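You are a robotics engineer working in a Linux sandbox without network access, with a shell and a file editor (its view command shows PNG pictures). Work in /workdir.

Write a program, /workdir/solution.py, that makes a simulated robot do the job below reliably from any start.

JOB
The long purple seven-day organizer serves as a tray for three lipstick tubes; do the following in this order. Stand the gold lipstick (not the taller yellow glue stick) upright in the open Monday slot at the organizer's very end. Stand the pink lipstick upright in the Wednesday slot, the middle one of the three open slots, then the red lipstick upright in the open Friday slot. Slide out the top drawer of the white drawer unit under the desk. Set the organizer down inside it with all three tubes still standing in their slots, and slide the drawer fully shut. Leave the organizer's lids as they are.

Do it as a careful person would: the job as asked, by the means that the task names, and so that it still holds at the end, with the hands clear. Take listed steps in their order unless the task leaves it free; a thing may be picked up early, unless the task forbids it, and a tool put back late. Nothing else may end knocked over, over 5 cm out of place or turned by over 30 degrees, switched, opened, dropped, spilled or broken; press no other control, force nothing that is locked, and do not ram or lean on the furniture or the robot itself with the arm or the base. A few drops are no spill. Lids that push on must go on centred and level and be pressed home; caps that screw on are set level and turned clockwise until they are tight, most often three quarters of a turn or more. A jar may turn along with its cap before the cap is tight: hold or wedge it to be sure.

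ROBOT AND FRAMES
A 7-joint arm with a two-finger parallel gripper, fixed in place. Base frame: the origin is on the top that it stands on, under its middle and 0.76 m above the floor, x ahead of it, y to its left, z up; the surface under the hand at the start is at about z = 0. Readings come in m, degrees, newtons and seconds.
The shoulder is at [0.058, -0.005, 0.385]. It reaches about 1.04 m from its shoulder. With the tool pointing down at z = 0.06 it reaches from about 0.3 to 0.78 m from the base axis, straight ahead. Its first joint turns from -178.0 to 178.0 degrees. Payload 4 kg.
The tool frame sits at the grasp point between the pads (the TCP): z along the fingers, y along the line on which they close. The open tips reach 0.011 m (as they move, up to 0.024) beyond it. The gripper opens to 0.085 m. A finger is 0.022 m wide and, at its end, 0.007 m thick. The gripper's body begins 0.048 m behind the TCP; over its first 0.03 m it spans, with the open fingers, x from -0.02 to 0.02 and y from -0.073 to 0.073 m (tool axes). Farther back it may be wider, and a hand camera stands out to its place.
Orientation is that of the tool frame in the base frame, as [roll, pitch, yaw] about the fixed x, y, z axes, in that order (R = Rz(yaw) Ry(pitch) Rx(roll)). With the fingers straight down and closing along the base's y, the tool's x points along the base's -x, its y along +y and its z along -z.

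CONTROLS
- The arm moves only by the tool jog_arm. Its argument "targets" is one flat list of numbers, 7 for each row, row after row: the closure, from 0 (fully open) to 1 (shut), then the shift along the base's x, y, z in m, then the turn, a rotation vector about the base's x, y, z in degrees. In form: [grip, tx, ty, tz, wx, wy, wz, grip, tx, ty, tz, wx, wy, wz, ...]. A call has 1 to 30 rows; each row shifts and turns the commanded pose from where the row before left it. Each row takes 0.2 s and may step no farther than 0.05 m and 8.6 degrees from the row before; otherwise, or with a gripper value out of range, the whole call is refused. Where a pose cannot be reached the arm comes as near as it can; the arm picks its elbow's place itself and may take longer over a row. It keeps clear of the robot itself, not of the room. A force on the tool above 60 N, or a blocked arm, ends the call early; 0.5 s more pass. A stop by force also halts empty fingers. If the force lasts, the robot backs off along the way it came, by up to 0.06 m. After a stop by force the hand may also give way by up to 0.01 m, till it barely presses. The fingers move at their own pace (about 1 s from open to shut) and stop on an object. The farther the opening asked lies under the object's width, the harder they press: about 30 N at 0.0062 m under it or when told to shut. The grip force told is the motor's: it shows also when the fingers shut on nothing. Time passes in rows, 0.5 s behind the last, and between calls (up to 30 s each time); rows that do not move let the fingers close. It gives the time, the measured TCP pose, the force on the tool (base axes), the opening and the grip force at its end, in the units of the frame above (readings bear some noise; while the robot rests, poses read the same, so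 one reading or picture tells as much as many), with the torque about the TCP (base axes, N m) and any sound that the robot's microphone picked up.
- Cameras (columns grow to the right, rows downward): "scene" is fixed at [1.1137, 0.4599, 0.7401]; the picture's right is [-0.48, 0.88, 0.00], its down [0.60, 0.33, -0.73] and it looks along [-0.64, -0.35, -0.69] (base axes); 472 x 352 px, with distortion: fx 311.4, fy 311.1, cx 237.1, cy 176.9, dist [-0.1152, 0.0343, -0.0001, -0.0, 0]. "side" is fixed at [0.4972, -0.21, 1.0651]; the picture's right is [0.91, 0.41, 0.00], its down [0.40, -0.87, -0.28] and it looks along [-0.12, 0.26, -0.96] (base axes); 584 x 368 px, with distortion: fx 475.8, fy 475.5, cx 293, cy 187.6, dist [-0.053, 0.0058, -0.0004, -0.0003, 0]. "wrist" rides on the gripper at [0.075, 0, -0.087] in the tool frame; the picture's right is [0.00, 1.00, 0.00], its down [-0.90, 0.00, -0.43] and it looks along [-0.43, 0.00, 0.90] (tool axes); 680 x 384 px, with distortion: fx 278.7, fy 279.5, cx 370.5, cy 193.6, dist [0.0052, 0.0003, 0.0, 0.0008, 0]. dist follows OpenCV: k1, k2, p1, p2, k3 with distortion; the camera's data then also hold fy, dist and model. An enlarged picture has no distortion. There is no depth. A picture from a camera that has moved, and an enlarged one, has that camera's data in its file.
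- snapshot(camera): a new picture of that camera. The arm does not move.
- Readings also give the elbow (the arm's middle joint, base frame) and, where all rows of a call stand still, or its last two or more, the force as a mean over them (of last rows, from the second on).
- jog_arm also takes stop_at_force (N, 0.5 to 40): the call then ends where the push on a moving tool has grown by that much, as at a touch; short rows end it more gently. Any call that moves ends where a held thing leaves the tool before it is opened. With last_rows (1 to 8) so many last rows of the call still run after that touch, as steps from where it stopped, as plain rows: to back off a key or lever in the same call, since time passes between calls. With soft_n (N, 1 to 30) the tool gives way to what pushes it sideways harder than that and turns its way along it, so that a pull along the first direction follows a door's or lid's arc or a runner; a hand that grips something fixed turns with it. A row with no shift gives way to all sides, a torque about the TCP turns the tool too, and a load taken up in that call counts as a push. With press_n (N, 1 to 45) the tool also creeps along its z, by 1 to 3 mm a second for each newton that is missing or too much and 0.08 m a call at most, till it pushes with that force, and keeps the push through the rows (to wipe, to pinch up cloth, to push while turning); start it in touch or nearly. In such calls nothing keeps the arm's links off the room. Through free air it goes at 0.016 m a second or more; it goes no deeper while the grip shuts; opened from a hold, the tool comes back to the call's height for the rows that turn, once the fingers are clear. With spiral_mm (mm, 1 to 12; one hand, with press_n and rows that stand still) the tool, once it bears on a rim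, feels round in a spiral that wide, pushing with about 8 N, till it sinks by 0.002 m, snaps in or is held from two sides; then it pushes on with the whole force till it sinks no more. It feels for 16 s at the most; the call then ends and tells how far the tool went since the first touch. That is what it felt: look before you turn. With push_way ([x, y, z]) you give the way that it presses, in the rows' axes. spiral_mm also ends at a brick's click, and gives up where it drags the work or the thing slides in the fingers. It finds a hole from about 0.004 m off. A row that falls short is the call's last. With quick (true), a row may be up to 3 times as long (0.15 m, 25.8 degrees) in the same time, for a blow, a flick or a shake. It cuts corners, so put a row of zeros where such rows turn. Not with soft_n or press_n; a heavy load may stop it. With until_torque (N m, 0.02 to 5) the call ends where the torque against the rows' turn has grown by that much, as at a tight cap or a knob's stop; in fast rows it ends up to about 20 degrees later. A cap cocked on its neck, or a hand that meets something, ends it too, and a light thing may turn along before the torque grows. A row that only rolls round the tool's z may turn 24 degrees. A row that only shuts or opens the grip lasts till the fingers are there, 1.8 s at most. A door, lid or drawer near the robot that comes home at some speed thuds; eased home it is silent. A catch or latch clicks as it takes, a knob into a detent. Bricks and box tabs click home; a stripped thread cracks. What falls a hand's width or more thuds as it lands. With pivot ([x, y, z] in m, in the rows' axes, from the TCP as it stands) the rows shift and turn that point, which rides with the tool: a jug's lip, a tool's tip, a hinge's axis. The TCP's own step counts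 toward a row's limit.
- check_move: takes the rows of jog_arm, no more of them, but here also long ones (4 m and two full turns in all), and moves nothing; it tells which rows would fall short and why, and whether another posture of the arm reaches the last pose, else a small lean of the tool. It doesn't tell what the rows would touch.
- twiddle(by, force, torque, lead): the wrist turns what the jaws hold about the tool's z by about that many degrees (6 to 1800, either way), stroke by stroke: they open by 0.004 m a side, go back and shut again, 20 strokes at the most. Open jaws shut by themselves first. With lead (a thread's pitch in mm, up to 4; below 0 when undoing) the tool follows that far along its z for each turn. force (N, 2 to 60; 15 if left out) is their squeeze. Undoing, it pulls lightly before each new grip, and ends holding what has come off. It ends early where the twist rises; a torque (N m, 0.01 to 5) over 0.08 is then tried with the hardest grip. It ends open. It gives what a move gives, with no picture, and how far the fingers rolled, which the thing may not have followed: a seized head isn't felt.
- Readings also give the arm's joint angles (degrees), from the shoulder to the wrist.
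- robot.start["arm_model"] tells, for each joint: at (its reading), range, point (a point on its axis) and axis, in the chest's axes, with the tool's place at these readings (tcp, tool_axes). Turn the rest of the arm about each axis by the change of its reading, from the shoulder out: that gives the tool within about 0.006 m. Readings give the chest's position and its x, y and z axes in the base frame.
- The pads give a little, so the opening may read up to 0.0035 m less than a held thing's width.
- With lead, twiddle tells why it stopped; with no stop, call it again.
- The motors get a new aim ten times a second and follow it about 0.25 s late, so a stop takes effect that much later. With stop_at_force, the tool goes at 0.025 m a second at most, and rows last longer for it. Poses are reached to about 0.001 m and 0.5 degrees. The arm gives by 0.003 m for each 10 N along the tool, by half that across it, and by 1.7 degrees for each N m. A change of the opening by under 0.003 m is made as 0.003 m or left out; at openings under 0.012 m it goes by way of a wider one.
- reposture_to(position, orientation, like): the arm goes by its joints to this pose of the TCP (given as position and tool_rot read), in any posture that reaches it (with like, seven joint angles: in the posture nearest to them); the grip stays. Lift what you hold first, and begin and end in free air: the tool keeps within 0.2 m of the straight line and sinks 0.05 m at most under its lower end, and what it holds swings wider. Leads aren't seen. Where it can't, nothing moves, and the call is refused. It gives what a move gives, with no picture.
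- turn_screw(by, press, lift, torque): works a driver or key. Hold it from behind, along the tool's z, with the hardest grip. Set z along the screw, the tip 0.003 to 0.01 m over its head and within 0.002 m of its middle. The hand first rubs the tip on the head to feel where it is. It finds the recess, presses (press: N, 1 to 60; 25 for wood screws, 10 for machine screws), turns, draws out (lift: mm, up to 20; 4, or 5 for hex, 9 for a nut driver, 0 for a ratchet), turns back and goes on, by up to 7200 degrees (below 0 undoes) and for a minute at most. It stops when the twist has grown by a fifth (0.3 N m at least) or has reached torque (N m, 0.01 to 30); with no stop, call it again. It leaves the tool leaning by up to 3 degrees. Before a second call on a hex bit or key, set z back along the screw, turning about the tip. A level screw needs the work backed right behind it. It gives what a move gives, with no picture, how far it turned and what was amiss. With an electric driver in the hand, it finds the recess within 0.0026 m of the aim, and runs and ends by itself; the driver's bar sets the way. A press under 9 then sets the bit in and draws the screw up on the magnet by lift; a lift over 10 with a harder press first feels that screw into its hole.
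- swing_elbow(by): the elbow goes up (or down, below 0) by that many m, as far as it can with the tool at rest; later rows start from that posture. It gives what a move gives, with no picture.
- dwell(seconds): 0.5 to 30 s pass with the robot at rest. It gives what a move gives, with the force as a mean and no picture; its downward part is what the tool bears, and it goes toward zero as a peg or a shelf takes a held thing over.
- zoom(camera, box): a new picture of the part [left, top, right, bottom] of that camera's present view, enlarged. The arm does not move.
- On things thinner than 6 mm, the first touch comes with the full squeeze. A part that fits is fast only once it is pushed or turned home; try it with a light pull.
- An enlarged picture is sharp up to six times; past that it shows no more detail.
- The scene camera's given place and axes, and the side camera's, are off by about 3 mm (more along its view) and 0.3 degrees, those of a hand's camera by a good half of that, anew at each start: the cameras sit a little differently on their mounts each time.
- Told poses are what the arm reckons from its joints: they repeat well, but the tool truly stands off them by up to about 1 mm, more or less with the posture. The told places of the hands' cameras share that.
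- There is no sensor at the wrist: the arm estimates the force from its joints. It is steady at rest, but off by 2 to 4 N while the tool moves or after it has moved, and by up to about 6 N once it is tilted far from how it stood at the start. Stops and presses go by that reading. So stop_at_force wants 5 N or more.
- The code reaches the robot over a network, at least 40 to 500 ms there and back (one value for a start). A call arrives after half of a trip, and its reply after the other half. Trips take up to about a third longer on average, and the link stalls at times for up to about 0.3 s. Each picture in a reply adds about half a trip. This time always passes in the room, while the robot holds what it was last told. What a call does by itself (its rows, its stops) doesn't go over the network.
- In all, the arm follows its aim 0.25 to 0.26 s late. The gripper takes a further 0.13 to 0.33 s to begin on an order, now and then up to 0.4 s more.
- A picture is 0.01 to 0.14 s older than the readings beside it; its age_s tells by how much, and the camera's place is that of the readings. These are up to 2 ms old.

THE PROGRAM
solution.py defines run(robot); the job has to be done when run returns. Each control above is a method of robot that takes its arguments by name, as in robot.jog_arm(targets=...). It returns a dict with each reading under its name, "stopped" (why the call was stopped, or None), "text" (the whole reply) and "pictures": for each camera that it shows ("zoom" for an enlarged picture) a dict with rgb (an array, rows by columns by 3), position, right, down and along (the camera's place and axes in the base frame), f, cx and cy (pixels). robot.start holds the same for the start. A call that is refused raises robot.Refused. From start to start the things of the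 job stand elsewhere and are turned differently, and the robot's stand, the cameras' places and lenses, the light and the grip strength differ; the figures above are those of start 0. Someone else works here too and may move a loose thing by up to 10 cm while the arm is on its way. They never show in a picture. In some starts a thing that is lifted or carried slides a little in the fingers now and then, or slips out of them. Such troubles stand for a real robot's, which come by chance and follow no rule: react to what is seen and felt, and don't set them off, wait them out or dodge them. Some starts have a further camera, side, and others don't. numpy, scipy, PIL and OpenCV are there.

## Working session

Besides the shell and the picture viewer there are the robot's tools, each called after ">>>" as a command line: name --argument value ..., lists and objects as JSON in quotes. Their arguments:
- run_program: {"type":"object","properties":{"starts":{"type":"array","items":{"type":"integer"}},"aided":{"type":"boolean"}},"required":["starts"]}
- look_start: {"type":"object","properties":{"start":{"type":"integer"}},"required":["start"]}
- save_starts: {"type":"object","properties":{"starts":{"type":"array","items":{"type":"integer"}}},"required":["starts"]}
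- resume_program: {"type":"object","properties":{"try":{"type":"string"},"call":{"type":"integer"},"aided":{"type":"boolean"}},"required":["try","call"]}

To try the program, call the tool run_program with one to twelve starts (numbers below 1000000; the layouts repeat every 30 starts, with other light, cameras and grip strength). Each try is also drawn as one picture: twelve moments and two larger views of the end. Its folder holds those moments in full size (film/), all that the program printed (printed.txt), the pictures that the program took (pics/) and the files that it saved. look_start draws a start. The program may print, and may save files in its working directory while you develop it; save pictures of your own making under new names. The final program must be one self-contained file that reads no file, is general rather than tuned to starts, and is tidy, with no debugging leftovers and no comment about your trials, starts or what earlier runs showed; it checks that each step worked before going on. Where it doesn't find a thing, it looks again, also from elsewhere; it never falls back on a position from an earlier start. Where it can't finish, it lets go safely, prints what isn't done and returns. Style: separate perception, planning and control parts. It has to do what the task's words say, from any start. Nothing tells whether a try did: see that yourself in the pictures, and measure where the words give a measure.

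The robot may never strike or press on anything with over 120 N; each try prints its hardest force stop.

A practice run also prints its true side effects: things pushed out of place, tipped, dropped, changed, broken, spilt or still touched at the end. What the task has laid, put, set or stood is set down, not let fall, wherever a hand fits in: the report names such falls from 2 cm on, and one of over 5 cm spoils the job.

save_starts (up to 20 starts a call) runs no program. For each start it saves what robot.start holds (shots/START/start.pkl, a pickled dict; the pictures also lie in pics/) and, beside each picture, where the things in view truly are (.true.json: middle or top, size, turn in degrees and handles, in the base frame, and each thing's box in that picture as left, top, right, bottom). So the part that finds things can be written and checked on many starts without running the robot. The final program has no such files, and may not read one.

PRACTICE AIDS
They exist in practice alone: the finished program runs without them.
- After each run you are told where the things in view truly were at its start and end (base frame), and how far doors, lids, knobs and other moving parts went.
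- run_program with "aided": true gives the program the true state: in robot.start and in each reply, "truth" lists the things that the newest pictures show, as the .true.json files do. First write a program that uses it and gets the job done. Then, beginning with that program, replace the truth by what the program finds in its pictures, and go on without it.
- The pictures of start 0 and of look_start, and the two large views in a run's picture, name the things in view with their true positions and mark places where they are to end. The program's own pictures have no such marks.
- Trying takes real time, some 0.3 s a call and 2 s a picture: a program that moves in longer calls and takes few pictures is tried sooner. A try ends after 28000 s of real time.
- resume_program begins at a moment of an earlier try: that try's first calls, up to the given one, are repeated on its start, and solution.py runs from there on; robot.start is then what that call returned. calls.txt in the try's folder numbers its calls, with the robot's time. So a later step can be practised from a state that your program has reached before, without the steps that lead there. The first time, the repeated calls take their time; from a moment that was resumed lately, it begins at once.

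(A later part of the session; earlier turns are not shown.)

```bash
cd /workdir && cat parts/00_head.py parts/05_const.py parts/10_geometry.py parts/15_shapes.py parts/20_camera.py
```

```text
"""Stand three lipsticks in a pill organizer and put the organizer away in the top drawer."""

import itertools

import cv2
import numpy as np
from scipy import ndimage
from scipy.optimize import least_squares
from scipy.spatial import cKDTree
from scipy.spatial.transform import Rotation
# ------------------------------------------------------------------ the robot and the things (metres, degrees)

MAX_OPENING, FINGER_WIDTH = 0.085, 0.022
CAMERA_PLACE = np.array([0.075, 0.0, -0.087])
SHOULDER_OUT, SHOULDER_Z, WRIST_REACH, WRIST_TO_TCP = 0.058, 0.385, 0.725, 0.31
FLOOR_Z = -0.76

TUBE_LENGTH, TUBE_RADIUS = 0.075, 0.0108
FOOT_LENGTH, FOOT_RADIUS = 0.029, 0.0103

# Organizer frame: origin under its middle, x from Monday to Sunday, y toward the hinges.
TRAY_HALF_LENGTH, TRAY_HALF_WIDTH, TRAY_HEIGHT = 0.108, 0.02, 0.02
PITCH, SLOT_FLOOR = 0.031, 0.004
HINGE_Z, LID_LENGTH, LID_WIDTH, LID_OPEN = 0.021, 0.046, 0.0293, 125.0
SLOTS = {"gold": -3, "pink": -1, "red": 1}
THURSDAY = 0

# Handle frame: origin in the middle of the bar, x along it, y the way the drawer slides out.
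HANDLE_SPAN, HANDLE_RADIUS, HANDLE_STANDOFF, HANDLE_BEND = 0.12, 0.005, 0.034, 0.011
FRONT_THICKNESS, RIM_Z, DRAWER_FLOOR_Z, DRAWER_HALF_WIDTH = 0.0255, 0.074, -0.068, 0.235

# Soft bands of log(red / green) and log(blue / green): zero, full, full, zero.
COLOURS = {
    "purple": ((0.22, 0.32, 0.75, 0.9), (0.12, 0.28, 1.0, 1.2)),
    "pink": ((0.18, 0.26, 0.56, 0.68), (-0.27, -0.15, 0.18, 0.3)),
    "red": ((0.5, 0.68, 9.0, 10.0), (-0.62, -0.46, 0.35, 0.5)),
    "gold": ((0.0, 0.08, 0.48, 0.58), (-1.25, -1.05, -0.64, -0.48)),
    "brass": ((0.05, 0.12, 0.55, 0.7), (-2.5, -2.0, -0.58, -0.38)),
    "wood": ((0.05, 0.1, 0.4, 0.48), (-0.62, -0.52, -0.22, -0.14)),
    "white": ((-0.12, -0.06, 0.15, 0.21), (-0.32, -0.24, 0.08, 0.15)),
}
# ------------------------------------------------------------------ geometry

UP = np.array([0.0, 0.0, 1.0])


def unit(v):
    v = np.asarray(v, float)
    return v / np.linalg.norm(v)


def heading(angle):
    """Level unit vector at `angle` (degrees) from the base's x."""
    a = np.radians(angle)
    return np.array([np.cos(a), np.sin(a), 0.0])


def bearing(v):
    return float(np.degrees(np.arctan2(v[1], v[0])))


def wrap(angle):
    return (angle + 180.0) % 360.0 - 180.0


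def turn(axis, degrees):
    return Rotation.from_rotvec(unit(axis) * np.radians(degrees)).as_matrix()


def turn_onto(a, b):
    """The smallest turn that takes the direction a to b."""
    return Rotation.align_vectors([b], [a])[0].as_matrix()


def rotvec(matrix):
    return Rotation.from_matrix(matrix).as_rotvec()


def angle_between(a, b):
    return float(np.degrees(np.arccos(np.clip(unit(a) @ unit(b), -1.0, 1.0))))


def axes_along(z):
    """Right-handed axes with the given z and a level y."""
    z = unit(z)
    y = unit(np.cross(UP, z)) if abs(z[2]) < 0.99999 else np.array([0.0, 1.0, 0.0])
    return np.column_stack([np.cross(y, z), y, z])


def tool_axes(yaw, lean=0.0):
    """Fingers down with the camera toward `yaw`; `lean` swings the tips toward the camera's side."""
    x = heading(yaw)
    axes = np.column_stack([x, np.cross(-UP, x), -UP])
    return turn(axes[:, 1], lean) @ axes


class Pose:
    """A rigid placement: position p and axes R (as columns)."""

    def __init__(self, p, R=None):
        self.p = np.array(p, float)
        self.R = np.eye(3) if R is None else np.array(R, float)

    def __matmul__(self, other):
        return Pose(self.apply(other.p), self.R @ other.R)

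    def apply(self, points):
        return np.asarray(points, float) @ self.R.T + self.p

    def local(self, points):
        return (np.asarray(points, float) - self.p) @ self.R

    def inverse(self):
        return Pose(-self.p @ self.R, self.R.T)

    def shifted(self, shift):
        return Pose(self.p + shift, self.R)

    def nudged(self, change):
        """Shifted and turned in its own axes by (x, y, z, and a rotation vector in degrees)."""
        return self @ Pose(change[:3], Rotation.from_rotvec(np.radians(change[3:])).as_matrix())

    def toward(self, other, share):
        step = Rotation.from_rotvec(share * rotvec(other.R @ self.R.T)).as_matrix()
        return Pose(self.p + share * (other.p - self.p), step @ self.R)

    def gap(self, other):
        """Distance (m) and angle (degrees) to another pose."""
        return (float(np.linalg.norm(other.p - self.p)),
                float(np.degrees(np.linalg.norm(rotvec(other.R @ self.R.T)))))

    @property
    def yaw(self):
        return bearing(self.R[:, 0])

    @property
    def roll(self):
        """For a tool pose: the yaw as the arm's last joint feels it."""
        return wrap(self.yaw - bearing(self.p))

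    @property
    def tilt(self):
        return angle_between(self.R[:, 2], UP)


def level_pose(x, y, z, yaw):
    return Pose([x, y, z], turn(UP, yaw))
# ------------------------------------------------------------------ shapes, as lists of convex pieces

def box(xs, ys, zs):
    return np.array(list(itertools.product(xs, ys, zs)), float)


def rod(start, end, radius, sides=24, bevel=0.001):
    axes = axes_along(np.subtract(end, start))
    angles = np.linspace(0, 2 * np.pi, sides, endpoint=False)
    ring = np.outer(np.cos(angles), axes[:, 0]) + np.outer(np.sin(angles), axes[:, 1])
    inset = bevel * axes[:, 2]
    return np.vstack([(radius - bevel) * ring + start, radius * ring + start + inset,
                      (radius - bevel) * ring + end, radius * ring + end - inset])


def placed(shape, pose):
    return [pose.apply(piece) for piece in shape]


def dotted(corners, spacing=0.005):
    """Points that fill a box."""
    edges = corners[[4, 2, 1]] - corners[0]
    return corners[0] + box(*(np.linspace(0, 1, int(np.linalg.norm(edge) / spacing) + 2) for edge in edges)) @ edges


def lid_piece(day, angle):
    """The lid of a day (-3 is Monday), swung open by `angle`."""
    hinge = Pose([day * PITCH, TRAY_HALF_WIDTH, HINGE_Z], turn([-1, 0, 0], angle))
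    return hinge.apply(box((-LID_WIDTH / 2, LID_WIDTH / 2), (-LID_LENGTH, 0), (-0.0008, 0.0018)))


def handle_shape():
    bend = [(HANDLE_SPAN / 2 - HANDLE_BEND * (1 - np.sin(a)), -HANDLE_BEND * (1 - np.cos(a)), 0)
            for a in np.linspace(0, np.pi / 2, 3)]
    right = np.array(bend + [(HANDLE_SPAN / 2, -HANDLE_STANDOFF, 0)])
    spine = np.vstack([right[::-1] * [-1, 1, 1], right])
    return [rod(a, b, HANDLE_RADIUS, 12, 0.0) for a, b in zip(spine, spine[1:])]


def tip_reach(opening):
    """How far the finger tips stand beyond the TCP."""
    return np.sqrt(0.057 ** 2 - (opening / 2 - 0.005) ** 2) - 0.032


def finger_boxes(opening):
    """Both fingers with their linkage, as (x, y, z) ranges in the tool frame."""
    half, tip = opening / 2, tip_reach(opening)
    right = [((-0.011, 0.011), (half, half + 0.008), (tip - 0.018, tip)),
             ((-0.011, 0.011), (half, half + 0.014), (tip - 0.036, tip - 0.018)),
             ((-0.014, 0.014), (half, half + 0.026), (tip - 0.046, tip - 0.036)),
             ((-0.02, 0.02), (min(half, 0.02), half + 0.034), (-0.05, tip - 0.046)),
             ((-0.02, 0.02), (0.012, max(half + 0.034, 0.06)), (-0.078, -0.048))]
    return right + [(x, (-y[1], -y[0]), z) for x, y, z in right]


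HAND_BOXES = [((-0.02, 0.02), (-0.04, 0.04), (-0.078, -0.062)),
              ((-0.038, 0.038), (-0.062, 0.062), (-0.1, -0.078)),
              ((-0.046, 0.046), (-0.046, 0.046), (-0.35, -0.1)),
              ((0.0, 0.097), (-0.018, 0.018), (-0.12, -0.074)),
              ((0.0, 0.085), (-0.048, 0.048), (-0.2, -0.135))]
TUBE = [rod((0, 0, 0), (0, 0, FOOT_LENGTH), FOOT_RADIUS),
        rod((0, 0, FOOT_LENGTH), (0, 0, TUBE_LENGTH), TUBE_RADIUS)]
TRAY_BODY = box((-TRAY_HALF_LENGTH, TRAY_HALF_LENGTH), (-TRAY_HALF_WIDTH, TRAY_HALF_WIDTH), (0, TRAY_HEIGHT))
TRAY = [TRAY_BODY] + [lid_piece(day, LID_OPEN * (day in SLOTS.values())) for day in range(-3, 4)]
HANDLE = handle_shape()
TUBE_POINTS = np.vstack([rod((0, 0, z), (0, 0, z + 0.005), TUBE_RADIUS, 12, 0.0)[::2] for z in np.linspace(0, 0.07, 8)])
TRAY_POINTS = np.vstack([dotted(piece) for piece in TRAY])


def slot_floor(tray, day):
    return tray.apply([day * PITCH, 0, SLOT_FLOOR])


def foot_in_slot(tray, colour, tube):
    offset = tray.local(tube.p) - [SLOTS[colour] * PITCH, 0, SLOT_FLOOR]
    return bool(np.all(np.abs(offset) < [0.007, 0.011, 0.009]))
# ------------------------------------------------------------------ perception: pictures

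class View:
    """One picture with its camera's place and lens; `hand` is the tool's pose and opening."""

    def __init__(self, picture, hand=None):
        self.rgb = np.asarray(picture["rgb"], np.float32)
        self.height, self.width = self.rgb.shape[:2]
        axes = np.column_stack([picture["right"], picture["down"], picture["along"]])
        self.pose = Pose(picture["position"], Rotation.from_matrix(axes).as_matrix())
        self.focal = np.array([picture["f"], picture.get("fy", picture["f"])], float)
        self.centre = np.array([picture["cx"], picture["cy"]], float) - 0.5
        self.dist = np.array(picture.get("dist", np.zeros(5)), float)
        self.maps = {}
        self.fingers = np.zeros((self.height, self.width), bool)
        if hand:
            self.fingers = self.silhouette([hand[0].apply(box(*ranges)) for ranges in finger_boxes(hand[1])])

    def _distort(self, xy):
        k1, k2, p1, p2, k3 = self.dist
        x, y = xy[..., 0], xy[..., 1]
        r2 = np.minimum(x * x + y * y, 2.5)
        gain = 1 + r2 * (k1 + r2 * (k2 + r2 * k3))
        return np.stack([x * gain + 2 * p1 * x * y + p2 * (r2 + 2 * x * x),
                         y * gain + 2 * p2 * x * y + p1 * (r2 + 2 * y * y)], -1)

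    def project(self, points):
        """Pixels (column, row) of points in the base frame; those behind the camera land far outside."""
        local = self.pose.local(points)
        xy = np.clip(local[..., :2] / np.maximum(local[..., 2:], 0.002), -12, 12)
        return self._distort(xy) * self.focal + self.centre

    def rays(self, pixels):
        seen = (np.asarray(pixels, float) - self.centre) / self.focal
        xy = seen.copy()
        for _ in range(8):
            xy += seen - self._distort(xy)
        return np.concatenate([xy, np.ones_like(xy[..., :1])], -1) @ self.pose.R.T

    def on_level(self, pixels, z):
        """Where the pixels' rays meet the level z."""
        rays = self.rays(pixels)
        return self.pose.p + rays * (z - self.pose.p[2]) / np.minimum(rays[..., 2:], -1e-3)

    def pixel_size(self, point):
        return max(self.pose.local(point)[2], 0.01) / self.focal[0]

    def rgb_at(self, pixels):
        return np.stack([sample(self.rgb[..., channel], pixels) for channel in range(3)], -1)

    def colour(self, name):
        """How well each pixel matches a named colour, from 0 to 1."""
        if name not in self.maps:
            logs = np.log(cv2.GaussianBlur(self.rgb, (0, 0), 0.7) + 8)
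            bands = [np.interp(logs[..., channel] - logs[..., 1], band, (0, 1, 1, 0))
                     for channel, band in zip((0, 2), COLOURS[name])]
            self.maps[name] = (bands[0] * bands[1]).astype(np.float32)
        return self.maps[name]

    def silhouette(self, pieces, margin=0):
        mask = np.zeros((self.height, self.width), np.uint8)
        for piece in pieces:
            hull = cv2.convexHull(self.project(piece).astype(np.float32))
            cv2.fillConvexPoly(mask, np.round(hull * 8).astype(np.int32), 1, shift=3)
        return grown(mask, margin)


def grown(mask, pixels):
    """A mask widened, or narrowed for a negative count, by so many pixels."""
    size = 2 * abs(int(round(pixels))) + 1
    change = cv2.dilate if pixels > 0 else cv2.erode
    return change(mask.astype(np.uint8), cv2.getStructuringElement(cv2.MORPH_ELLIPSE, (size, size))) > 0


def sample(image, pixels, outside=0.0):
    """Values of a per-pixel map at fractional pixels."""
    return ndimage.map_coordinates(image.astype(np.float32, copy=False), [pixels[..., 1], pixels[..., 0]],
                                   order=1, cval=outside)
```

```bash
cd /workdir && cat parts/25_fit.py parts/30_find.py
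```

```text
# ------------------------------------------------------------------ perception: fitting shapes to pictures

def outline(view, shape, pose, spacing=3.0):
    """Points on the shape's outline (in its own frame), and the outward normals in the picture."""
    hulls = []
    for piece in shape:
        pixels = view.project(pose.apply(piece))
        order = cv2.convexHull(pixels.astype(np.float32), returnPoints=False).ravel()
        edges = np.roll(pixels[order], -1, 0) - pixels[order]
        lengths = np.linalg.norm(edges, axis=1) + 1e-9
        hulls.append((piece[order], pixels[order], edges[:, ::-1] * [1, -1] / lengths[:, None], lengths))
    points, normals, owners = [], [], []
    for owner, (corners, _, outward, lengths) in enumerate(hulls):
        ends = np.r_[0, np.cumsum(np.minimum(lengths, 1000))]
        steps = np.interp(np.arange(spacing / 2, ends[-1], spacing), ends, np.arange(len(ends)))
        edge, share = steps.astype(int), (steps % 1)[:, None]
        points.append((1 - share) * corners[edge] + share * np.roll(corners, -1, 0)[edge])
        normals.append(outward[edge])
        owners.append(np.full(len(edge), owner))
    points, normals, owners = np.vstack(points), np.vstack(normals), np.concatenate(owners)
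    pixels = view.project(pose.apply(points))
    keep = np.ones(len(points), bool)
    for beyond in (0.7, 3.0):
        for owner, (_, corners, outward, _) in enumerate(hulls):
            depth = (pixels + beyond * normals) @ outward.T - np.sum(corners * outward, 1)
            keep &= (depth.max(1) > 0) | (owners == owner)
    return points[keep], normals[keep]


def find_edges(view, colour, pixels, normals, reach, hidden):
    """Search along the normals for an edge where the colour ends: offsets in pixels, and weights."""
    step, side = 0.5, 4
    offsets = np.arange(-reach - side * step, reach + side * step + 0.1, step)
    lines = pixels[:, None] + offsets[:, None] * normals[:, None]
    rgb = view.rgb_at(lines)

    def either_side(values):
        sums = np.cumsum(values, 1) / side
        return sums[:, side:-side] - sums[:, :-2 * side], sums[:, 2 * side:] - sums[:, side:-side]

    inner, outer = either_side(sample(view.colour(colour), lines))
    contrast = np.linalg.norm(np.subtract(*either_side(np.log(rgb + 20))), axis=-1)
    strength = np.tanh(contrast / 0.3) * (1 - 0.9 * outer) * (0.4 + 0.6 * inner)
    strength[np.add(*either_side(sample(hidden, lines, outside=1.0))) > 0.01] = 0
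    best = np.argmax(strength * np.exp(-0.5 * (offsets[side:-side] / reach) ** 2), 1)
    rows = np.arange(len(pixels))
    profile = rgb[rows[:, None], best[:, None] + np.arange(2 * side + 1)]
    profile -= profile[:, -1:]
    covered = np.sum(profile * profile[:, :1], -1) / (np.sum(profile[:, :1] ** 2, -1) + 1.0)
    found = offsets[best] + step * (np.clip(covered, 0, 1).sum(1) - 0.5)
    return found, np.where(strength[rows, best] > 0.2, strength[rows, best], 0.0)


def fit(views, shape, pose, colour, freedom, reach=0.008, hidden=None):
    """Move a shape until its outline follows the colour's border in all views.

    `freedom` is how far it may be off along and about each of its own axes (0 fixes that one),
    `reach` how far from the outline the border is looked for at first.
    """
    free = np.flatnonzero(freedom)
    scale = np.eye(6)[free] * np.array(freedom, float)
    hidden = hidden or [view.fingers for view in views]
    change = np.zeros(len(free))

    for share in (1.0, 0.6, 0.3, 0.15, 0.1):
        guess, matches = pose.nudged(change @ scale), []
        for view, blind in zip(views, hidden):
            points, normals = outline(view, shape, guess)
            if len(points):
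                pixels = view.project(guess.apply(points))
                span = float(np.clip(share * reach / view.pixel_size(guess.p), 2.0, 40.0))
                offsets, weights = find_edges(view, colour, pixels, normals, span, blind)
                good = weights > 0
                weights = weights[good] * np.sqrt(min(1.0, 60 / (good.sum() + 1)))
                targets = np.sum(pixels * normals, 1) + offsets
                matches.append((view, points[good], normals[good], targets[good], weights, 0.25 * span))

        def residuals(values):
            moved, parts = pose.nudged(values @ scale), [values]
            for view, points, normals, targets, weights, softness in matches:
                miss = np.sum(view.project(moved.apply(points)) * normals, 1) - targets
                parts.append(weights * np.sign(miss) * softness * np.sqrt(np.log1p((miss / softness) ** 2)) / 0.5)
            return np.concatenate(parts)

        change = least_squares(residuals, change, max_nfev=12, xtol=1e-3).x
    return pose.nudged(change @ scale)


def agreement(view, shape, pose, colour, covered=False):
    """The share of the shape that is in sight, and how much better it matches the colour than its surround."""
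    pieces = placed(shape, pose)
    mask = view.silhouette(pieces)
    inner = grown(mask, -1)
    shown = inner & ~(view.fingers | covered)
    ring = grown(mask, np.clip(0.004 / view.pixel_size(pose.p), 3, 12)) & ~grown(mask, 1) & ~view.fingers
    if shown.sum() < 8 or not ring.any():
        return 0.0, 0.0
    in_frame = sample(np.ones_like(mask), view.project(np.vstack(pieces))).mean()
    match = view.colour(colour)
    return in_frame * shown.sum() / inner.sum(), match[shown].mean() - match[ring].mean()


def edge_support(view, shape, pose, hidden):
    """How much of the shape's visible outline lies on edges of any colour, from 0 to 1."""
    points, normals = outline(view, shape, pose, spacing=2.0)
    lines = view.project(pose.apply(points))[:, None] + np.arange(-2.5, 2.6)[:, None] * normals[:, None]
    lines = lines[sample(hidden, lines, outside=1.0).max(1) < 0.01]
    logs = np.log(view.rgb_at(lines) + 20)
    contrast = np.linalg.norm(logs[:, 3:] - logs[:, :-3], axis=-1).max(1)
    return float(np.clip((contrast - 0.08) / 0.15, 0, 1).sum() / max(len(lines), 0.4 * len(points), 1))
# ------------------------------------------------------------------ perception: the organizer

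def blobs(mask, least):
    """Pixels (column, row) of the mask's connected parts with at least so many pixels, largest first."""
    count, labels, stats, _ = cv2.connectedComponentsWithStats(mask.astype(np.uint8))
    order = sorted(range(1, count), key=lambda k: -stats[k, cv2.CC_STAT_AREA])
    return [np.argwhere(labels == k)[:, ::-1] for k in order if stats[k, cv2.CC_STAT_AREA] >= least]


def before_tray(view):
    """The pixels where a finger or a tube may hide the organizer."""
    tubes = sum(view.colour(name) for name in SLOTS) > 0.5
    return view.fingers | grown(grown(tubes, -2), 3)


def tray_overlap(view, tray, hidden):
    """Overlap, from 0 to 1, of the organizer's silhouette with the purple pixels on and around it."""
    model = view.silhouette(placed(TRAY, tray))
    around = view.silhouette([tray.apply(box((-0.19, 0.19), (-0.06, 0.08), (0, 0.03)))]) | model
    purple = view.colour("purple") > 0.1
    return (model & purple & ~hidden).sum() / max(((model | purple) & around & ~hidden).sum(), 200)


def find_tray(view, levels, expected=None):
    """The organizer standing on one of the levels, or None."""
    hidden = before_tray(view)
    guesses = [expected] if expected else []
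    purple = grown(view.colour("purple") > 0.5, -1) & ~view.fingers
    for pixels, level in itertools.product(blobs(grown(purple, 5), 300)[:2], levels):
        pixels = pixels[purple[pixels[:, 1], pixels[:, 0]]]
        points = view.on_level(pixels, level + TRAY_HEIGHT)
        middle = points.mean(0)
        axis = bearing(np.linalg.eigh(np.cov(points[:, :2].T))[1][:, 1])
        for flip in (0, 180):
            poses = [level_pose(middle[0], middle[1], level, axis + flip + skew).nudged([x, y, 0, 0, 0, 0])
                     for skew in (-12, 0, 12) for x in np.arange(-0.06, 0.061, 0.015) for y in (-0.016, -0.004)]
            guesses.append(max(poses, key=lambda pose: tray_overlap(view, pose, hidden)))
    poses = [fit([view], TRAY, guess, "purple", (0.01, 0.01, 0.003, 0, 0, 6), reach=0.012) for guess in guesses]
    scores = [tray_overlap(view, pose, hidden) + 0.04 * (guess is expected) for pose, guess in zip(poses, guesses)]
    if max(scores, default=0.0) < 0.62:
        return None
    best = fit([view], TRAY, poses[int(np.argmax(scores))], "purple", (0.005, 0.005, 0.005, 0, 0, 3), reach=0.003)
    return best if agreement(view, TRAY, best, "purple")[0] > 0.45 else None


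def camera_offset(tools, trays):
    """How far the hand's camera sits off its told place, from where the organizer on the desk seemed to be."""
    model = np.vstack([np.hstack([np.eye(3)[:, :2], tool.R]) for tool in tools])
    return np.linalg.lstsq(model, np.concatenate([tray.p for tray in trays]), rcond=None)[0][2:]


def lid_angle(views, tray, day, tubes):
    """How far the shut lid of a day has come open, judged by its edges."""
    angles = np.arange(0.0, 70.0, 2.5)
    scores = np.where(angles == 0, 0.05, 0.0) * len(views)
    for view in views:
        hidden = view.fingers | view.silhouette([piece for tube in tubes for piece in placed(TUBE, tube)], 2)
        scores += [edge_support(view, [lid_piece(day, angle)], tray, hidden) for angle in angles]
    return float(angles[np.argmax(scores)])


# ------------------------------------------------------------------ perception: the tubes

def tube_pose(middle, axis):
    return Pose(middle - axis * TUBE_LENGTH / 2, axes_along(axis))


def tube_middle(tube):
    return tube.apply([0, 0, TUBE_LENGTH / 2])


def best_tube_guesses(view, colour, middles, axes, count):
    """The few of many guesses that have the colour inside their outline and not around it."""
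    rays = middles - view.pose.p
    rays /= np.linalg.norm(rays, axis=1, keepdims=True)
    side = np.cross(axes, rays) + 1e-9
    side /= np.linalg.norm(side, axis=1, keepdims=True)
    past_end = np.cross(rays, side) * (np.abs(np.sum(axes * rays, 1, keepdims=True)) + 0.6) * TUBE_RADIUS
    stations = [middles + share * TUBE_LENGTH * axes for share in np.linspace(-0.45, 0.45, 6)]
    inner = [p + k * TUBE_RADIUS * side for p in stations for k in (-0.55, 0, 0.55)]
    outer = [p + k * TUBE_RADIUS * side for p in stations for k in (-1.6, 1.6)]
    outer += [middles + k * (TUBE_LENGTH / 2 * axes + past_end) for k in (-1, 1, -1, 1)]
    match = np.where(view.fingers, 0.3, view.colour(colour))
    inside, outside = (sample(match, view.project(np.array(points)), 0.3).mean(0) for points in (inner, outer))
    scores, guesses = inside - outside, []
    while len(guesses) < count and scores.max() > 0.35:
        k = int(np.argmax(scores))
        guesses.append(tube_pose(middles[k], axes[k]))
        scores[np.linalg.norm(middles - middles[k], axis=1) < 0.02] = 0
    return guesses


def tube_guesses(view, colour, levels, tray):
    """Likely poses of a tube that stands, lies or is in a slot, each with the freedom that it has."""
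    guesses = []
    seeds = np.argwhere(grown(view.colour(colour) > 0.5, -1) & ~view.fingers)[:, ::-1]
    seeds = seeds[::len(seeds) // 1500 + 1]
    for level in levels if len(seeds) else ():
        middles = view.on_level(seeds, level + TUBE_LENGTH / 2)
        for guess in best_tube_guesses(view, colour, middles, np.tile(UP, (len(seeds), 1)), 3):
            guesses.append((guess, (0.005, 0.005, 0, 0, 0, 0)))
        middles = np.tile(view.on_level(seeds, level + TUBE_RADIUS), (12, 1))
        axes = np.repeat([heading(angle) for angle in range(0, 180, 15)], len(seeds), 0)
        for guess in best_tube_guesses(view, colour, middles, axes, 2):
            guesses.append((guess, (0, 0.008, 0.008, 10, 0, 0)))
    if tray:
        axes = [UP] + [turn(heading(way), tilt) @ UP for way in range(0, 360, 30) for tilt in (20, 35)]
        for day in SLOTS.values():
            middles = slot_floor(tray, day) + np.array(axes) * TUBE_LENGTH / 2
            for guess in best_tube_guesses(view, colour, middles, np.array(axes), 1):
                guesses.append((guess, (0.003, 0.003, 0, 8, 8, 0)))
    return guesses


def tube_score(views, tube, colour):
    """How well colour and edges bear a tube out, in the views that show enough of it."""
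    scores = []
    for view in views:
        share, match = agreement(view, TUBE, tube, colour, covered=view.colour("purple") > 0.5)
        if share > 0.45:
            scores.append(0.6 * match + 0.4 * edge_support(view, TUBE, tube, view.fingers))
    return sum(scores) / max(len(scores), min(len(views), 1.25))


def tube_in_slot(view, tray, colour):
    """The tube if it stands upright in its slot, else None. Its sides may mirror the organizer's colour."""
    guess = Pose(slot_floor(tray, SLOTS[colour]), tray.R)
    for reach in (0.008, 0.003):
        guess = fit([view], TUBE, guess, colour, (0.003, 0.005, 0, 0, 0, 0), reach)
    share, purple = agreement(view, TUBE, guess, "purple")
    support = edge_support(view, TUBE, guess, view.fingers)
    return guess if foot_in_slot(tray, colour, guess) and share > 0.6 and purple < 0.05 and support > 0.78 else None


def find_tube(views, colour, levels, tray):
    """The tube of that colour, standing, lying or in a slot, or None."""
    guesses = [guess for view in views for guess in tube_guesses(view, colour, levels, tray)]
    guesses = sorted(guesses, key=lambda guess: -tube_score(views, guess[0], colour))[:6]
    poses = [fit(views, TUBE, guess, colour, freedom, reach=0.006) for guess, freedom in guesses]
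    scores = [tube_score(views, pose, colour) for pose in poses]
    return poses[int(np.argmax(scores))] if max(scores, default=0.0) > 0.6 else None


def cap_first(view, tube, colour):
    """A lying tube's pose with its axis toward the cap, which is the thicker end."""
    middle, axis = tube_middle(tube), tube.R[:, 2]
    side = unit(np.cross(axis, middle - view.pose.p))
    widths = []
    for way in (1, -1):
        spine = middle + np.outer(way * np.linspace(0.012, 0.033, 20), axis)
        width = 0.0
        for edge in (side, -side):
            pixels = view.project(spine + TUBE_RADIUS * edge)
            outward = pixels - view.project(spine)
            radius = np.linalg.norm(outward, axis=1)
            reach = float(np.round(0.15 * radius.mean() + 1))
            offsets, _ = find_edges(view, colour, pixels, outward / radius[:, None], reach, view.fingers)
            width += np.median(offsets / radius)
        widths.append(width)
    return tube_pose(middle, axis if widths[0] > widths[1] else -axis)


def slide_scores(view, colour, tube, side, slides):
    """How well a held tube's rims, sides and colour show, for each slide along its axis."""
    axis = tube.R[:, 2]
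    front = np.cross(side, axis)
    front *= np.sign(front @ (view.pose.p - tube.p))
    arc = np.array([turn(axis, angle) @ front for angle in range(-45, 46, 15)])
    flanks = np.array([way * FOOT_RADIUS * side + height * axis for way in (-1, 1) for height in (0.004, 0.01, 0.016)])

    def seen(offsets):
        return view.project(tube.p + slides[:, None, None] * axis + offsets)

    def edge(pixels, across=(0, 1.8)):
        before, behind = (np.log(view.rgb_at(pixels + way * np.array(across)) + 20) for way in (-1, 1))
        return np.tanh(np.linalg.norm(before - behind, axis=-1) / 0.4).mean(1)

    def match(pixels):
        return sample(view.colour(colour), pixels).mean(1)

    foot = seen(FOOT_RADIUS * arc)
    near, far = (seen(TUBE_LENGTH * axis + way * TUBE_RADIUS * arc) for way in (1, -1))
    edges = edge(foot) + 0.7 * edge(near) + edge(far) + edge(seen(flanks), (2.2, 0))
    body = np.mean([match(seen(height * axis + FOOT_RADIUS * arc)) for height in (0.004, 0.02, 0.045, 0.068)], 0)
    return (edges + body - 0.7 * (match(foot - [0, 4]) + match(far + [0, 4]))) / 4.7


def held_tube(view, tool, colour, expected):
    """The tube between the fingers, which may have slid or swung since it was at `expected`, or None."""
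    pads, side = tool.apply([0, 0, 0.008]), tool.R[:, 1]
    slides, swings = np.arange(-0.04, 0.0201, 0.001), np.arange(-45, 45.1, 1.5)
    tubes = [Pose(pads, turn(side, swing)) @ expected.shifted(-pads) for swing in swings]
    scores = np.array([slide_scores(view, colour, tube, side, slides) for tube in tubes])
    scores -= 0.03 * np.tanh(abs(slides) / 0.005) + 0.12 * np.tanh(abs(swings[:, None]) / 15)
    swing, slide = np.unravel_index(np.argmax(scores), scores.shape)
    return tubes[swing].shifted(slides[slide] * tubes[swing].R[:, 2]) if scores.max() > 0.35 else None


def tube_clings(view, tool, opening, colour, grip, rest):
    """Whether a tube that was let go at `rest` has come along on one of the open pads."""
    hanging = [(tool @ grip).shifted(way * (opening / 2 - TUBE_RADIUS) * tool.R[:, 1]) for way in (-1, 1)]
    return max(tube_score([view], tube, colour) for tube in hanging) > max(tube_score([view], rest, colour), 0.5)


# ------------------------------------------------------------------ perception: desk, drawer and clutter

def likeness(a, b):
    """Local normalised correlation of two maps; zero where either is unknown (nan)."""
    known = np.isfinite(a + b)
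    a, b = (ndimage.gaussian_filter(np.nan_to_num(m), 0.8) for m in (a, b))

    def mean(values):
        return ndimage.uniform_filter(values, 11)

    a, b = a - mean(a), b - mean(b)
    score = mean(a * b) / np.sqrt((mean(a * a) + 1e-4) * (mean(b * b) + 1e-4))
    return np.where(grown(known, -8), score, 0.0)


def find_desk_edge(views, around):
    """The desk's front edge, beyond which the views agree on the floor's level: a pose with y outward, or None."""
    steps = np.arange(-0.45, 0.45, 0.004)
    grid = np.stack(np.meshgrid(around[0] + steps, around[1] + steps, 0.0), -1)[:, :, 0]
    shades = [np.where(view.fingers, np.nan, np.log(view.rgb.mean(2) + 10)) for view in views]

    def seen(k, points):
        return sample(shades[k], views[k].project(points), outside=np.nan)

    votes = np.zeros(grid.shape[:2])
    for a, b in itertools.permutations(range(len(views)), 2):
        eye = views[a].pose.p
        floor = eye + (grid - eye) * (1 - FLOOR_Z / eye[2])
        votes += (likeness(seen(a, grid), seen(b, floor)) > 0.6) * 1.0 - (likeness(seen(a, grid), seen(b, grid)) > 0.6)
    points, votes = grid[votes != 0], votes[votes != 0]
    best = (300.0, None)
    for angle in range(0, 360, 2) if len(votes) else ():
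        out = heading(angle)
        order = np.argsort(-points @ out)
        gain = np.cumsum(votes[order] - 0.05)
        offset = points[order[np.argmax(gain)]] @ out
        if gain.max() > best[0] and offset > 0:
            best = (gain.max(), Pose(around * [1, 1, 0] + (offset - around @ out) * out, turn(UP, angle - 90)))
    return best[1]


def find_top_handle(view, edge):
    """The highest drawer handle under the desk's edge, or None."""
    brass = (view.colour("brass") > 0.5) & ~view.fingers
    found = []
    for pixels in blobs(grown(brass, 1), 120):
        guesses = [Pose(view.on_level(pixels.mean(0), z) + 0.007 * edge.R[:, 1], edge.R)
                   for z in np.arange(-0.24, -0.07, 0.012)]
        guesses = [guess for guess in guesses if abs(edge.local(guess.p)[1]) < 0.1 and len(pixels) < 4000]
        if guesses:
            guess = max(guesses, key=lambda pose: agreement(view, HANDLE, pose, "brass")[1])
            for reach in (0.015, 0.005):
                guess = fit([view], HANDLE, guess, "brass", (0.02, 0.02, 0.02, 0, 0, 5), reach)
            share, score = agreement(view, HANDLE, guess, "brass")
            if share > 0.7 and score > 0.55 and guess.p[2] > -0.22:
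                found.append(guess)
    return max(found, key=lambda pose: pose.p[2], default=None)


def drawer_travel(view, shut):
    """How far the drawer stands out, judged by its handle, or None."""
    guesses = [shut.nudged([0, out, 0, 0, 0, 0]) for out in np.arange(0.0, 0.4, 0.004)]
    handle = max(guesses, key=lambda pose: agreement(view, HANDLE, pose, "brass")[1])
    handle = fit([view], HANDLE, handle, "brass", (0.004, 0.006, 0, 0, 0, 0), reach=0.005)
    share, score = agreement(view, HANDLE, handle, "brass")
    return float(shut.local(handle.p)[1]) if share > 0.6 and score > 0.5 else None


def bareness(view, spot):
    """The share of bare white floor under and around the organizer's place."""
    points = spot.apply(dotted(box((-0.12, 0.12), (-0.045, 0.045), (0, 0))))
    pixels = view.project(points)
    shown = sample(view.fingers, pixels, outside=1.0) < 0.01
    return float(sample(view.colour("white"), pixels[shown]).sum() / max(shown.sum(), 0.5 * len(points)))


def find_clutter(views, around, known, edge):
    """Points of other things on the desk: several views show them, none with bare wood or a known piece behind."""
    steps = np.arange(-0.45, 0.45, 0.01)
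    grid = np.stack(np.meshgrid(around[0] + steps, around[1] + steps, np.arange(0.008, 0.24, 0.01)), -1)
    shown, cleared = np.zeros(grid.shape[:3]), edge.local(grid)[..., 1] > -0.02
    for view in views:
        pixels = view.project(grid)
        clear = grown((view.colour("wood") > 0.5) | view.silhouette(known, 3), -1) & ~view.fingers
        shown += sample(~view.fingers, pixels)
        cleared |= sample(clear, pixels) > 0.5
    filled = (shown > 1.5) & ~cleared
    filled[..., 0] = grown(grown(filled[..., 0], -1), 1)
    for layer in range(1, filled.shape[2]):
        filled[..., layer] &= grown(filled[..., layer - 1], 1)
    return grid[filled]
```

```bash
cd /workdir && cat parts/40_world.py parts/45_plan.py parts/70_arm.py
```

```text
# ------------------------------------------------------------------ planning: what is known of the work place

def along_edge(edge):
    """The direction along a front edge that leads away from the robot."""
    return edge.R[:, 0] * np.sign(edge.R[:, 0] @ edge.p)


class Drawer:
    """The top drawer, placed by where its handle is when it is shut."""

    def __init__(self, handle):
        self.shut = handle
        self.along, self.out = along_edge(handle), handle.R[:, 1]
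        self.floor = handle.p[2] + DRAWER_FLOOR_Z
        self.pulled = 0.0

    def at(self, along, out, up):
        """A point given from the middle of the handle as it stands now."""
        return self.shut.p + along * self.along + (out + self.pulled) * self.out + up * UP

    def walls(self):
        ends, heights = (-DRAWER_HALF_WIDTH, DRAWER_HALF_WIDTH), (DRAWER_FLOOR_Z, RIM_Z)
        front = box(ends, (-HANDLE_STANDOFF - FRONT_THICKNESS, -HANDLE_STANDOFF), heights)
        sides = [box((end, end * 1.05), (-0.4, -HANDLE_STANDOFF), heights) for end in ends]
        handle = self.shut.shifted(self.pulled * self.out)
        return handle.apply(np.vstack([dotted(wall, 0.015) for wall in [front] + sides]))


class World:
    """Where the things were last seen. `held` is a tube's colour or "tray", `grip` its pose in the tool frame."""

    def __init__(self):
        self.tray = self.edge = self.drawer = None
        self.held = self.grip = None
        self.loose = {}
        self.seated = {}
        self.clutter = np.zeros((0, 3))

    @property
    def stowed(self):
        return self.tray.p[2] < -0.05

    def tubes(self):
        """The pose of each tube that isn't in the hand; seated ones ride with the organizer."""
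        return {**self.loose, **{colour: self.tray @ tube for colour, tube in self.seated.items()}}

    def waiting(self):
        """The colours of the tubes that are still to be stood in their slots, in the job's order."""
        return [colour for colour in SLOTS if colour not in self.seated]

    def note_tube(self, colour, tube):
        """Keep a tube's pose, as seated if it stands upright in its slot."""
        self.loose.pop(colour, None)
        if self.tray and tube.tilt < 8 and foot_in_slot(self.tray, colour, tube):
            self.seated[colour] = self.tray.inverse() @ tube
        else:
            self.loose[colour] = tube

    def levels(self):
        return [0.0] + ([self.drawer.floor] if self.drawer and self.drawer.pulled > 0.1 else [])

    def ground(self, points):
        """The height of what lies under the points: the desk's top, or beyond its edge the lowest level."""
        lowest = self.drawer.floor if self.drawer else FLOOR_Z
        return np.where(self.edge.local(points)[..., 1] < 0, 0.0, lowest) if self.edge else 0.0

    def load(self):
        """Points of what the hand carries, in the tool frame, or None."""
        return self.held and self.grip.apply(TRAY_POINTS if self.held == "tray" else TUBE_POINTS)

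    def room(self, without=None):
        """The obstacles for the hand, leaving out what it holds or is about to take."""
        without = without or self.held
        tubes = self.loose if without == "tray" else self.tubes()
        solid = [tube.apply(TUBE_POINTS) for colour, tube in tubes.items() if colour != without]
        if self.tray and without != "tray":
            solid.append(self.tray.apply(TRAY_POINTS))
        if self.drawer:
            solid.append(self.drawer.walls())
        return Room(np.vstack(solid + [np.zeros((0, 3))]), self.clutter, self.ground)


def hand_boxes(opening, load=None):
    """The hand's boxes in the tool frame, and one more around the points of a load."""
    around_load = [] if load is None else [np.column_stack([load.min(0), load.max(0)])]
    return np.array(finger_boxes(opening) + HAND_BOXES + around_load)


class Room:
    """What the hand keeps clear of: the ground, solid points, and clutter that may or may not be there."""

    def __init__(self, solid, clutter, ground):
        self.solid, self.clutter, self.ground = solid, clutter, ground

    @staticmethod
    def _gaps(tool, boxes, points):
        local = tool.local(points)
        local = local[np.all((local > boxes[..., 0].min(0) - 0.03) & (local < boxes[..., 1].max(0) + 0.03), 1)]
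        outside = np.maximum(boxes[:, None, :, 0] - local, local - boxes[:, None, :, 1]).clip(0)
        return np.sqrt((outside ** 2).sum(2).min(0))

    def risk(self, tools, boxes, margin=0.012):
        """0 if the boxes have the margin to spare in all the poses, infinite if they would touch something."""
        corners = np.vstack([box(*ranges) for ranges in boxes])
        least, crowd = margin, 0
        for tool in tools:
            points = tool.apply(corners)
            least = self._gaps(tool, boxes, self.solid).min(initial=least)
            if least < 0.001 or np.any(points[:, 2] < self.ground(points)):
                return np.inf
            crowd = max(crowd, np.sum((1 - self._gaps(tool, boxes, self.clutter) / margin).clip(0) ** 2))
        return 6.0 * (1 - least / margin) ** 2 + 1.5 * np.sqrt(crowd)
# ------------------------------------------------------------------ planning: poses and routes

GRIP_HEIGHT, TUBE_SQUEEZE = 0.046, 0.008
TUBE_OPENINGS, RELEASE_OPENING = (0.05, 0.04, 0.033), 0.034
TRAY_OPENING, TRAY_GRIP_WIDTH = 0.066, 0.046


def strain(tool):
    """How awkward a pose is for the arm; infinite out of its range."""
    wrist = tool.apply([0, 0, -WRIST_TO_TCP])
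    span = np.hypot(np.hypot(*wrist[:2]) - SHOULDER_OUT, wrist[2] - SHOULDER_Z)
    if span > WRIST_REACH or abs(tool.roll) > 145:
        return np.inf
    return 50 * max(0.0, span - WRIST_REACH + 0.025) + (tool.roll / 130) ** 4


def ranked(options):
    """The plans of (cost, plan) pairs that can be done, cheapest first."""
    return [plan for cost, plan in sorted(options, key=lambda option: option[0]) if np.isfinite(cost)]


def descent(tool):
    return [tool.shifted(height * UP) for height in (0.0, 0.015, 0.035, 0.06)]


def between(here, goal, share):
    """A pose on the straight way; the hand turns the way round that keeps the last joint in range."""
    spin = goal.roll - here.roll + wrap(bearing(goal.p) - bearing(here.p))
    part = here.toward(Pose(goal.p, turn(UP, -spin) @ goal.R), share)
    return Pose(part.p, turn(UP, share * spin) @ part.R)


def route(room, here, goal, boxes):
    """Waypoints up, across and down, crossing as low as leaves room to spare."""
    options = []
    for z in max(here.p[2], goal.p[2]) + np.arange(0.0, 0.45, 0.02):
        first, second = (Pose([*pose.p[:2], z], pose.R) for pose in (here, goal))
        distance, angle = first.gap(second)
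        shares = np.linspace(0, 1, 3 + int(distance / 0.02 + angle / 10))
        risk = room.risk([between(first, second, share) for share in shares], boxes, margin=0.025)
        corners = [corner for corner, end in ((first, here), (second, goal)) if z > end.p[2] + 0.003]
        options.append((risk + 25 * z, corners + [goal]))
        if risk == 0 or z > 0.3:
            break
    return min(reversed(options), key=lambda option: option[0])[1]


def home_pose(near):
    """A pose high in the air, and joint angles in the middle of their ranges that reach it."""
    way = bearing(near)
    return Pose(0.5 * heading(way) + 0.35 * UP, tool_axes(way)), [way, 23.0, 0.0, 86.0, 0.0, 71.0, 0.0]


def camera_at(eye, yaw, lean=0.0):
    """The tool pose that puts the hand's camera at a point."""
    axes = tool_axes(yaw, lean)
    return Pose(eye - axes @ CAMERA_PLACE, axes)


def lookouts(focus):
    """Tool poses high over the desk, far enough apart to tell depth."""
    way, radius = bearing(focus), np.clip(np.hypot(*focus[:2]), 0.55, 0.7)
    return [camera_at((radius + ahead) * heading(way) + aside * heading(way + 90) + 0.45 * UP, way, 20.0)
            for ahead, aside in ((-0.04, 0.1), (-0.06, -0.1), (-0.24, 0.0))]


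def close_views(room, here, point, yaws):
    """Tool poses that show a point from near by, best first."""
    options = []
    for yaw, lean, height in itertools.product(yaws, (0, 15, 30), (0.24, 0.28)):
        tool = camera_at(point + (0.065 - 0.005 * lean) * heading(yaw) + height * UP, yaw, lean)
        effort = lean / 15 + 25 * height + abs(tool.roll - here.roll) / 120 + strain(tool)
        options.append((effort + room.risk([tool], hand_boxes(MAX_OPENING)), tool))
    return ranked(options)


def tube_grips(room, tube, slot):
    """(tool pose, opening) pairs for a tube, best first. Those that can go on to the slot are preferred."""
    axis, options = tube.R[:, 2], []
    tips = box((-FINGER_WIDTH / 2, FINGER_WIDTH / 2), (-0.025, 0.025), [tip_reach(2 * TUBE_RADIUS)])
    for angle, swing in itertools.product(range(0, 360, 15), (0, 15, -15, 30, -30, 45, -45, 60, 90, -90)):
        y = turn(axis, angle) @ tube.R[:, 1]
        z = turn(y, swing) @ -axis
        if abs(y[2]) > 0.2 or angle_between(z, -UP) > (50 if tube.tilt > 50 else 35):
            continue
        tool = Pose(tube.apply([0, 0, GRIP_HEIGHT]) - 0.012 * z, np.column_stack([np.cross(y, z), y, z]))
        tool = tool.shifted(max(0.0, room.ground(tool.p) + 0.002 - tool.apply(tips)[:, 2].min()) * UP)
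        at_slot = Pose(slot + 0.1 * UP, tool_axes(bearing(slot), abs(swing)))
        cost = strain(tool) + min(strain(at_slot), 8.0) + (abs(swing) / 15) + (swing / 45) ** 4
        for rank, opening in enumerate(TUBE_OPENINGS if np.isfinite(cost) else ()):
            risk = room.risk(descent(tool), hand_boxes(opening))
            options.append((cost + 0.4 * rank + risk, (tool, opening)))
            if risk == 0:
                break
    return ranked(options)


def standing(tool, grip, foot):
    """The tool pose that holds the tube upright with its foot at a point; `grip` is the tube in the tool frame."""
    tube = tool @ grip
    return Pose(foot, tube.R if tube.tilt < 7 else turn_onto(tube.R[:, 2], UP) @ tube.R) @ grip.inverse()


def set_downs(room, tool, point, dislike):
    """(cost, tool pose) for each turn of a releasing pose about the upright through a point."""
    tools = [Pose(point, turn(UP, angle)) @ tool.shifted(-point) for angle in range(0, 360, 15)]
    return [(strain(tool) + dislike(tool) + room.risk(descent(tool), hand_boxes(RELEASE_OPENING)), tool)
            for tool in tools if np.isfinite(strain(tool))]


def slot_poses(room, tool, grip, tray, day):
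    """Ways to stand the held tube in a slot. The camera sees the organizer best from a long side."""
    foot = slot_floor(tray, day)
    return ranked(set_downs(room, standing(tool, grip, foot), foot, lambda pose: 2 * abs(pose.R[:, 0] @ tray.R[:, 0])))


def free_spots(room, edge, near):
    """A few places on the desk's top with much free space around them."""
    steps = np.arange(-0.3, 0.301, 0.03)
    spots = near * [1, 1, 0] + box(steps, steps, [0.0])
    spots = spots[(edge.local(spots)[:, 1] < -0.08) & (abs(np.linalg.norm(spots, axis=1) - 0.53) < 0.15)]
    space = cKDTree(np.vstack([room.solid, room.clutter])).query(spots + 0.02 * UP)[0]
    costs = np.linalg.norm(spots - near * [1, 1, 0], axis=1) - 6 * np.minimum(space, 0.09)
    return spots[np.argsort(np.where(space > 0.03, costs, np.inf))[:6]]


def aside_poses(room, edge, tool, grip):
    """Ways to put the held tube on the desk for a better grip: standing, or else lying with its cap inward."""
    tube, stand, lay = tool @ grip, [], []
    for spot in free_spots(room, edge, tool.p):
        stand += set_downs(room, standing(tool, grip, spot), spot, lambda pose: 0.0)
        if tube.tilt > 50:
            level = Pose(spot + TUBE_RADIUS * UP, turn_onto(tube.R[:, 2], tube.R[:, 2] * [1, 1, 0]) @ tube.R)
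            flat = level.nudged([0, 0, -TUBE_LENGTH / 2, 0, 0, 0]) @ grip.inverse()
            lay += set_downs(room, flat.shifted(0.002 * UP), spot, lambda pose: 2 * (pose @ grip).R[:, 2] @ unit(spot))
    return ranked(stand)[:10] + ranked(lay)[:10]


def tray_grips(room, tray):
    """Tool poses that straddle the organizer at its middle, between two tubes and two open lids."""
    tools = [Pose(tray.apply([0, -0.002, 0.024]), tool_axes(tray.yaw + flip)) for flip in (0, 180)]
    return ranked((strain(tool) + abs(tool.roll) / 90 + room.risk(descent(tool), hand_boxes(TRAY_OPENING)), tool)
                  for tool in tools)


def lid_press(tray):
    """Waypoints on which one open finger's tip sweeps the Thursday lid shut."""
    axes = tool_axes(min((tray.yaw, tray.yaw + 180), key=lambda yaw: abs(wrap(yaw - bearing(tray.p)))))
    return [Pose(tray.apply([0, y + TRAY_OPENING / 2, z + tip_reach(TRAY_OPENING)]), axes)
            for y, z in ((-0.005, 0.1), (-0.005, 0.064), (-0.013, 0.05), (-0.013, 0.019))]


def front_views(edge, near):
    """Tool poses that look back at what is under the desk's edge."""
    foot = edge.apply([edge.local(near)[0], 0.2, 0.24])
    tools = [camera_at(foot + step * along_edge(edge), bearing(edge.R[:, 1])) for step in (0.0, -0.1, 0.1, -0.25)]
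    return [tool for tool in tools if np.isfinite(strain(tool))]


def drawer_view(drawer, out):
    """The tool pose that looks along the drawer's front from above, `out` in front of its handle."""
    return camera_at(drawer.at(-0.12, out, 0.28), bearing(drawer.along), 30.0)


def handle_grip(drawer):
    """The way in to the handle, ending at the grip; the hand slants along the desk to stay in reach."""
    z = -np.cos(np.radians(44)) * drawer.out - np.sin(np.radians(44)) * UP
    y = np.cross(z, drawer.along)
    axes = turn(y, 54) @ np.column_stack([drawer.along, y, z])
    grip = Pose(drawer.at(-0.025, 0, 0) - 0.008 * axes[:, 2], axes)
    near = grip.shifted(-0.06 * z - 0.02 * drawer.along)
    return near.shifted(0.13 * UP + 0.05 * drawer.out - 0.04 * drawer.along), near, grip


def rim_grip(drawer):
    """The way in to the upper rim of the drawer's front, ending at the grip."""
    point = drawer.at(-0.13, -HANDLE_STANDOFF - FRONT_THICKNESS / 2, RIM_Z - 0.002)
    grip = Pose(point, tool_axes(bearing(drawer.along), 20.0))
    return grip.shifted(0.12 * UP + 0.03 * drawer.out), grip.shifted(0.04 * UP), grip


def drawer_spots(drawer):
    """Poses for the organizer on the open drawer's floor, best first."""
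    return [Pose(drawer.at(along, out, DRAWER_FLOOR_Z), turn(UP, bearing(drawer.along)))
            for along in (-0.1, -0.05, 0.0, 0.05) for out in (-0.175, -0.155)]
# ------------------------------------------------------------------ control: the arm and the cameras

class Trouble(Exception):
    """A step did not work out."""


def rows_through(poses):
    """Shifts and turns from each pose to the next."""
    return np.array([np.r_[b.p - a.p, np.degrees(rotvec(b.R @ a.R.T))] for a, b in zip(poses, poses[1:])])


class Arm:
    """Moves the tool along eased straight lines and keeps the latest reading."""

    def __init__(self, robot):
        self.robot = robot
        self.reading = robot.start
        self.closure = 1.0 - min(self.width / MAX_OPENING, 1.0)
        self.gripped = None
        self.aim = self.pose

    @property
    def pose(self):
        axes = Rotation.from_euler("xyz", self.reading["tool_rot"], degrees=True).as_matrix()
        return Pose(self.reading["position"], axes)

    @property
    def width(self):
        return self.reading["gripper_width"]

    @property
    def holding(self):
        return bool(self.gripped and abs(self.width - self.gripped) < 0.004 and self.reading["finger_force"] > 6)

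    def _targets(self, rows):
        return [float(value) for row in rows for value in (self.closure, *row)]

    def _jog(self, rows, **options):
        """Run the rows; returns why they stopped early, or None."""
        for part in np.array_split(rows, int(np.ceil(len(rows) / 30))):
            self.reading = self.robot.jog_arm(targets=self._targets(part), **options)
            if self.reading["stopped"]:
                break
        return self.reading["stopped"]

    def reaches(self, *goals):
        legs = zip((self.aim,) + goals, goals)
        poses = [self.aim] + [between(a, b, share) for a, b in legs for share in (0.25, 0.5, 0.75, 1.0)]
        return "fall short" not in self.robot.check_move(targets=self._targets(rows_through(poses)))["text"]

    def move(self, goal, speed=0.2, loaded=False, **options):
        """Head straight for the goal (m/s); returns why the move stopped early, or None.

        A loaded arm lags behind its aim, so the aim is kept for the next move.
        """
        steps = rows_through([between(self.aim, goal, share) for share in np.linspace(0, 1, 5)])
        seconds = 4 * max(np.linalg.norm(steps[:, :3], axis=1).max() / speed,
                          np.linalg.norm(steps[:, 3:], axis=1).max() / min(38.0, 300 * speed))
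        count = int(np.ceil(seconds / 0.2)) + (2 if seconds > 0.2 else 1)
        paces = np.minimum(np.minimum(np.arange(count) + 1, count - np.arange(count)), 3) / 3
        if paces.sum() < seconds / 0.2:
            paces = np.insert(paces, count // 2, 1.0)
        shares = np.r_[0, np.cumsum(paces)] / paces.sum()
        stopped = self._jog(rows_through([between(self.aim, goal, share) for share in shares]), **options)
        self.aim = goal if loaded and not stopped else self.pose
        return stopped

    def go(self, goal, speed=0.2, **options):
        """Move to the goal and make sure that the tool is there, still with what it held."""
        distance, angle = self.aim.gap(goal)
        stopped = (distance > 0.0007 or angle > 0.5) and self.move(goal, speed, **options)
        self.check_hold()
        distance, angle = self.pose.gap(goal)
        if stopped or distance > 0.006 or angle > 3:
            raise Trouble(f"the hand did not get to {goal.p.round(3)}: {stopped or 'it fell short'}")

    def touch_down(self, depth):
        """Lower what is held until it rests on something; returns whether it does."""
        stopped = self.move(self.aim.shifted(-depth * UP), 0.012, stop_at_force=6)
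        self.check_hold()
        return bool(stopped)

    def check_hold(self):
        if self.gripped and not self.holding:
            raise Trouble("the fingers have lost what they held")

    def reposture(self, goal, joints):
        """Go to a pose by the joints, into the posture nearest to the given one."""
        orientation = Rotation.from_matrix(goal.R).as_euler("xyz", degrees=True)
        self.reading = self.robot.reposture_to(position=goal.p.tolist(), orientation=orientation.tolist(), like=joints)
        self.aim = self.pose

    def open(self, width):
        self.gripped = None
        closure = float(np.clip(1.0 - width / MAX_OPENING, 0.0, 1.0))
        if abs(closure - self.closure) > 0.01:
            self.closure = closure
            self._jog(np.zeros((2, 6)))

    def grip(self, width, squeeze=0.012):
        """Close on a thing of that width and make sure that it is between the fingers."""
        self.open(width - squeeze)
        self.gripped = width
        if not self.holding:
            raise Trouble(f"the fingers closed to {self.width:.3f} m instead of {width:.3f} m")

    def wait(self, seconds):
        self.reading = self.robot.dwell(seconds=seconds)


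class Eye:
    """Takes pictures, and corrects the place of the hand's camera once that has been measured."""

    def __init__(self, robot, arm):
        self.robot, self.arm = robot, arm
        self.offset = np.zeros(3)
        self.calibrated = False

    def _from_hand(self, reply):
        (picture,), tool = reply["pictures"].values(), self.arm.pose
        return View(dict(picture, position=picture["position"] - tool.R @ self.offset), (tool, self.arm.width))

    def look(self):
        return self._from_hand(self.robot.snapshot(camera="wrist"))

    def zoom(self, view, point, size):
        """An enlarged picture of `size` metres around a point of the present view."""
        half = min(size / view.pixel_size(point) / 2, view.height / 2 - 1)
        u, v = np.clip(view.project(point), half, [view.width - half - 1, view.height - half - 1])
        corners = [int(pixel) for pixel in (u - half, v - half, u + half, v + half)]
        return self._from_hand(self.robot.zoom(camera="wrist", box=corners))

    def fixed_views(self):
        for camera in sorted(self.robot.start["pictures"].keys() - {"wrist"}):
            yield View(self.robot.snapshot(camera=camera)["pictures"][camera])
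```

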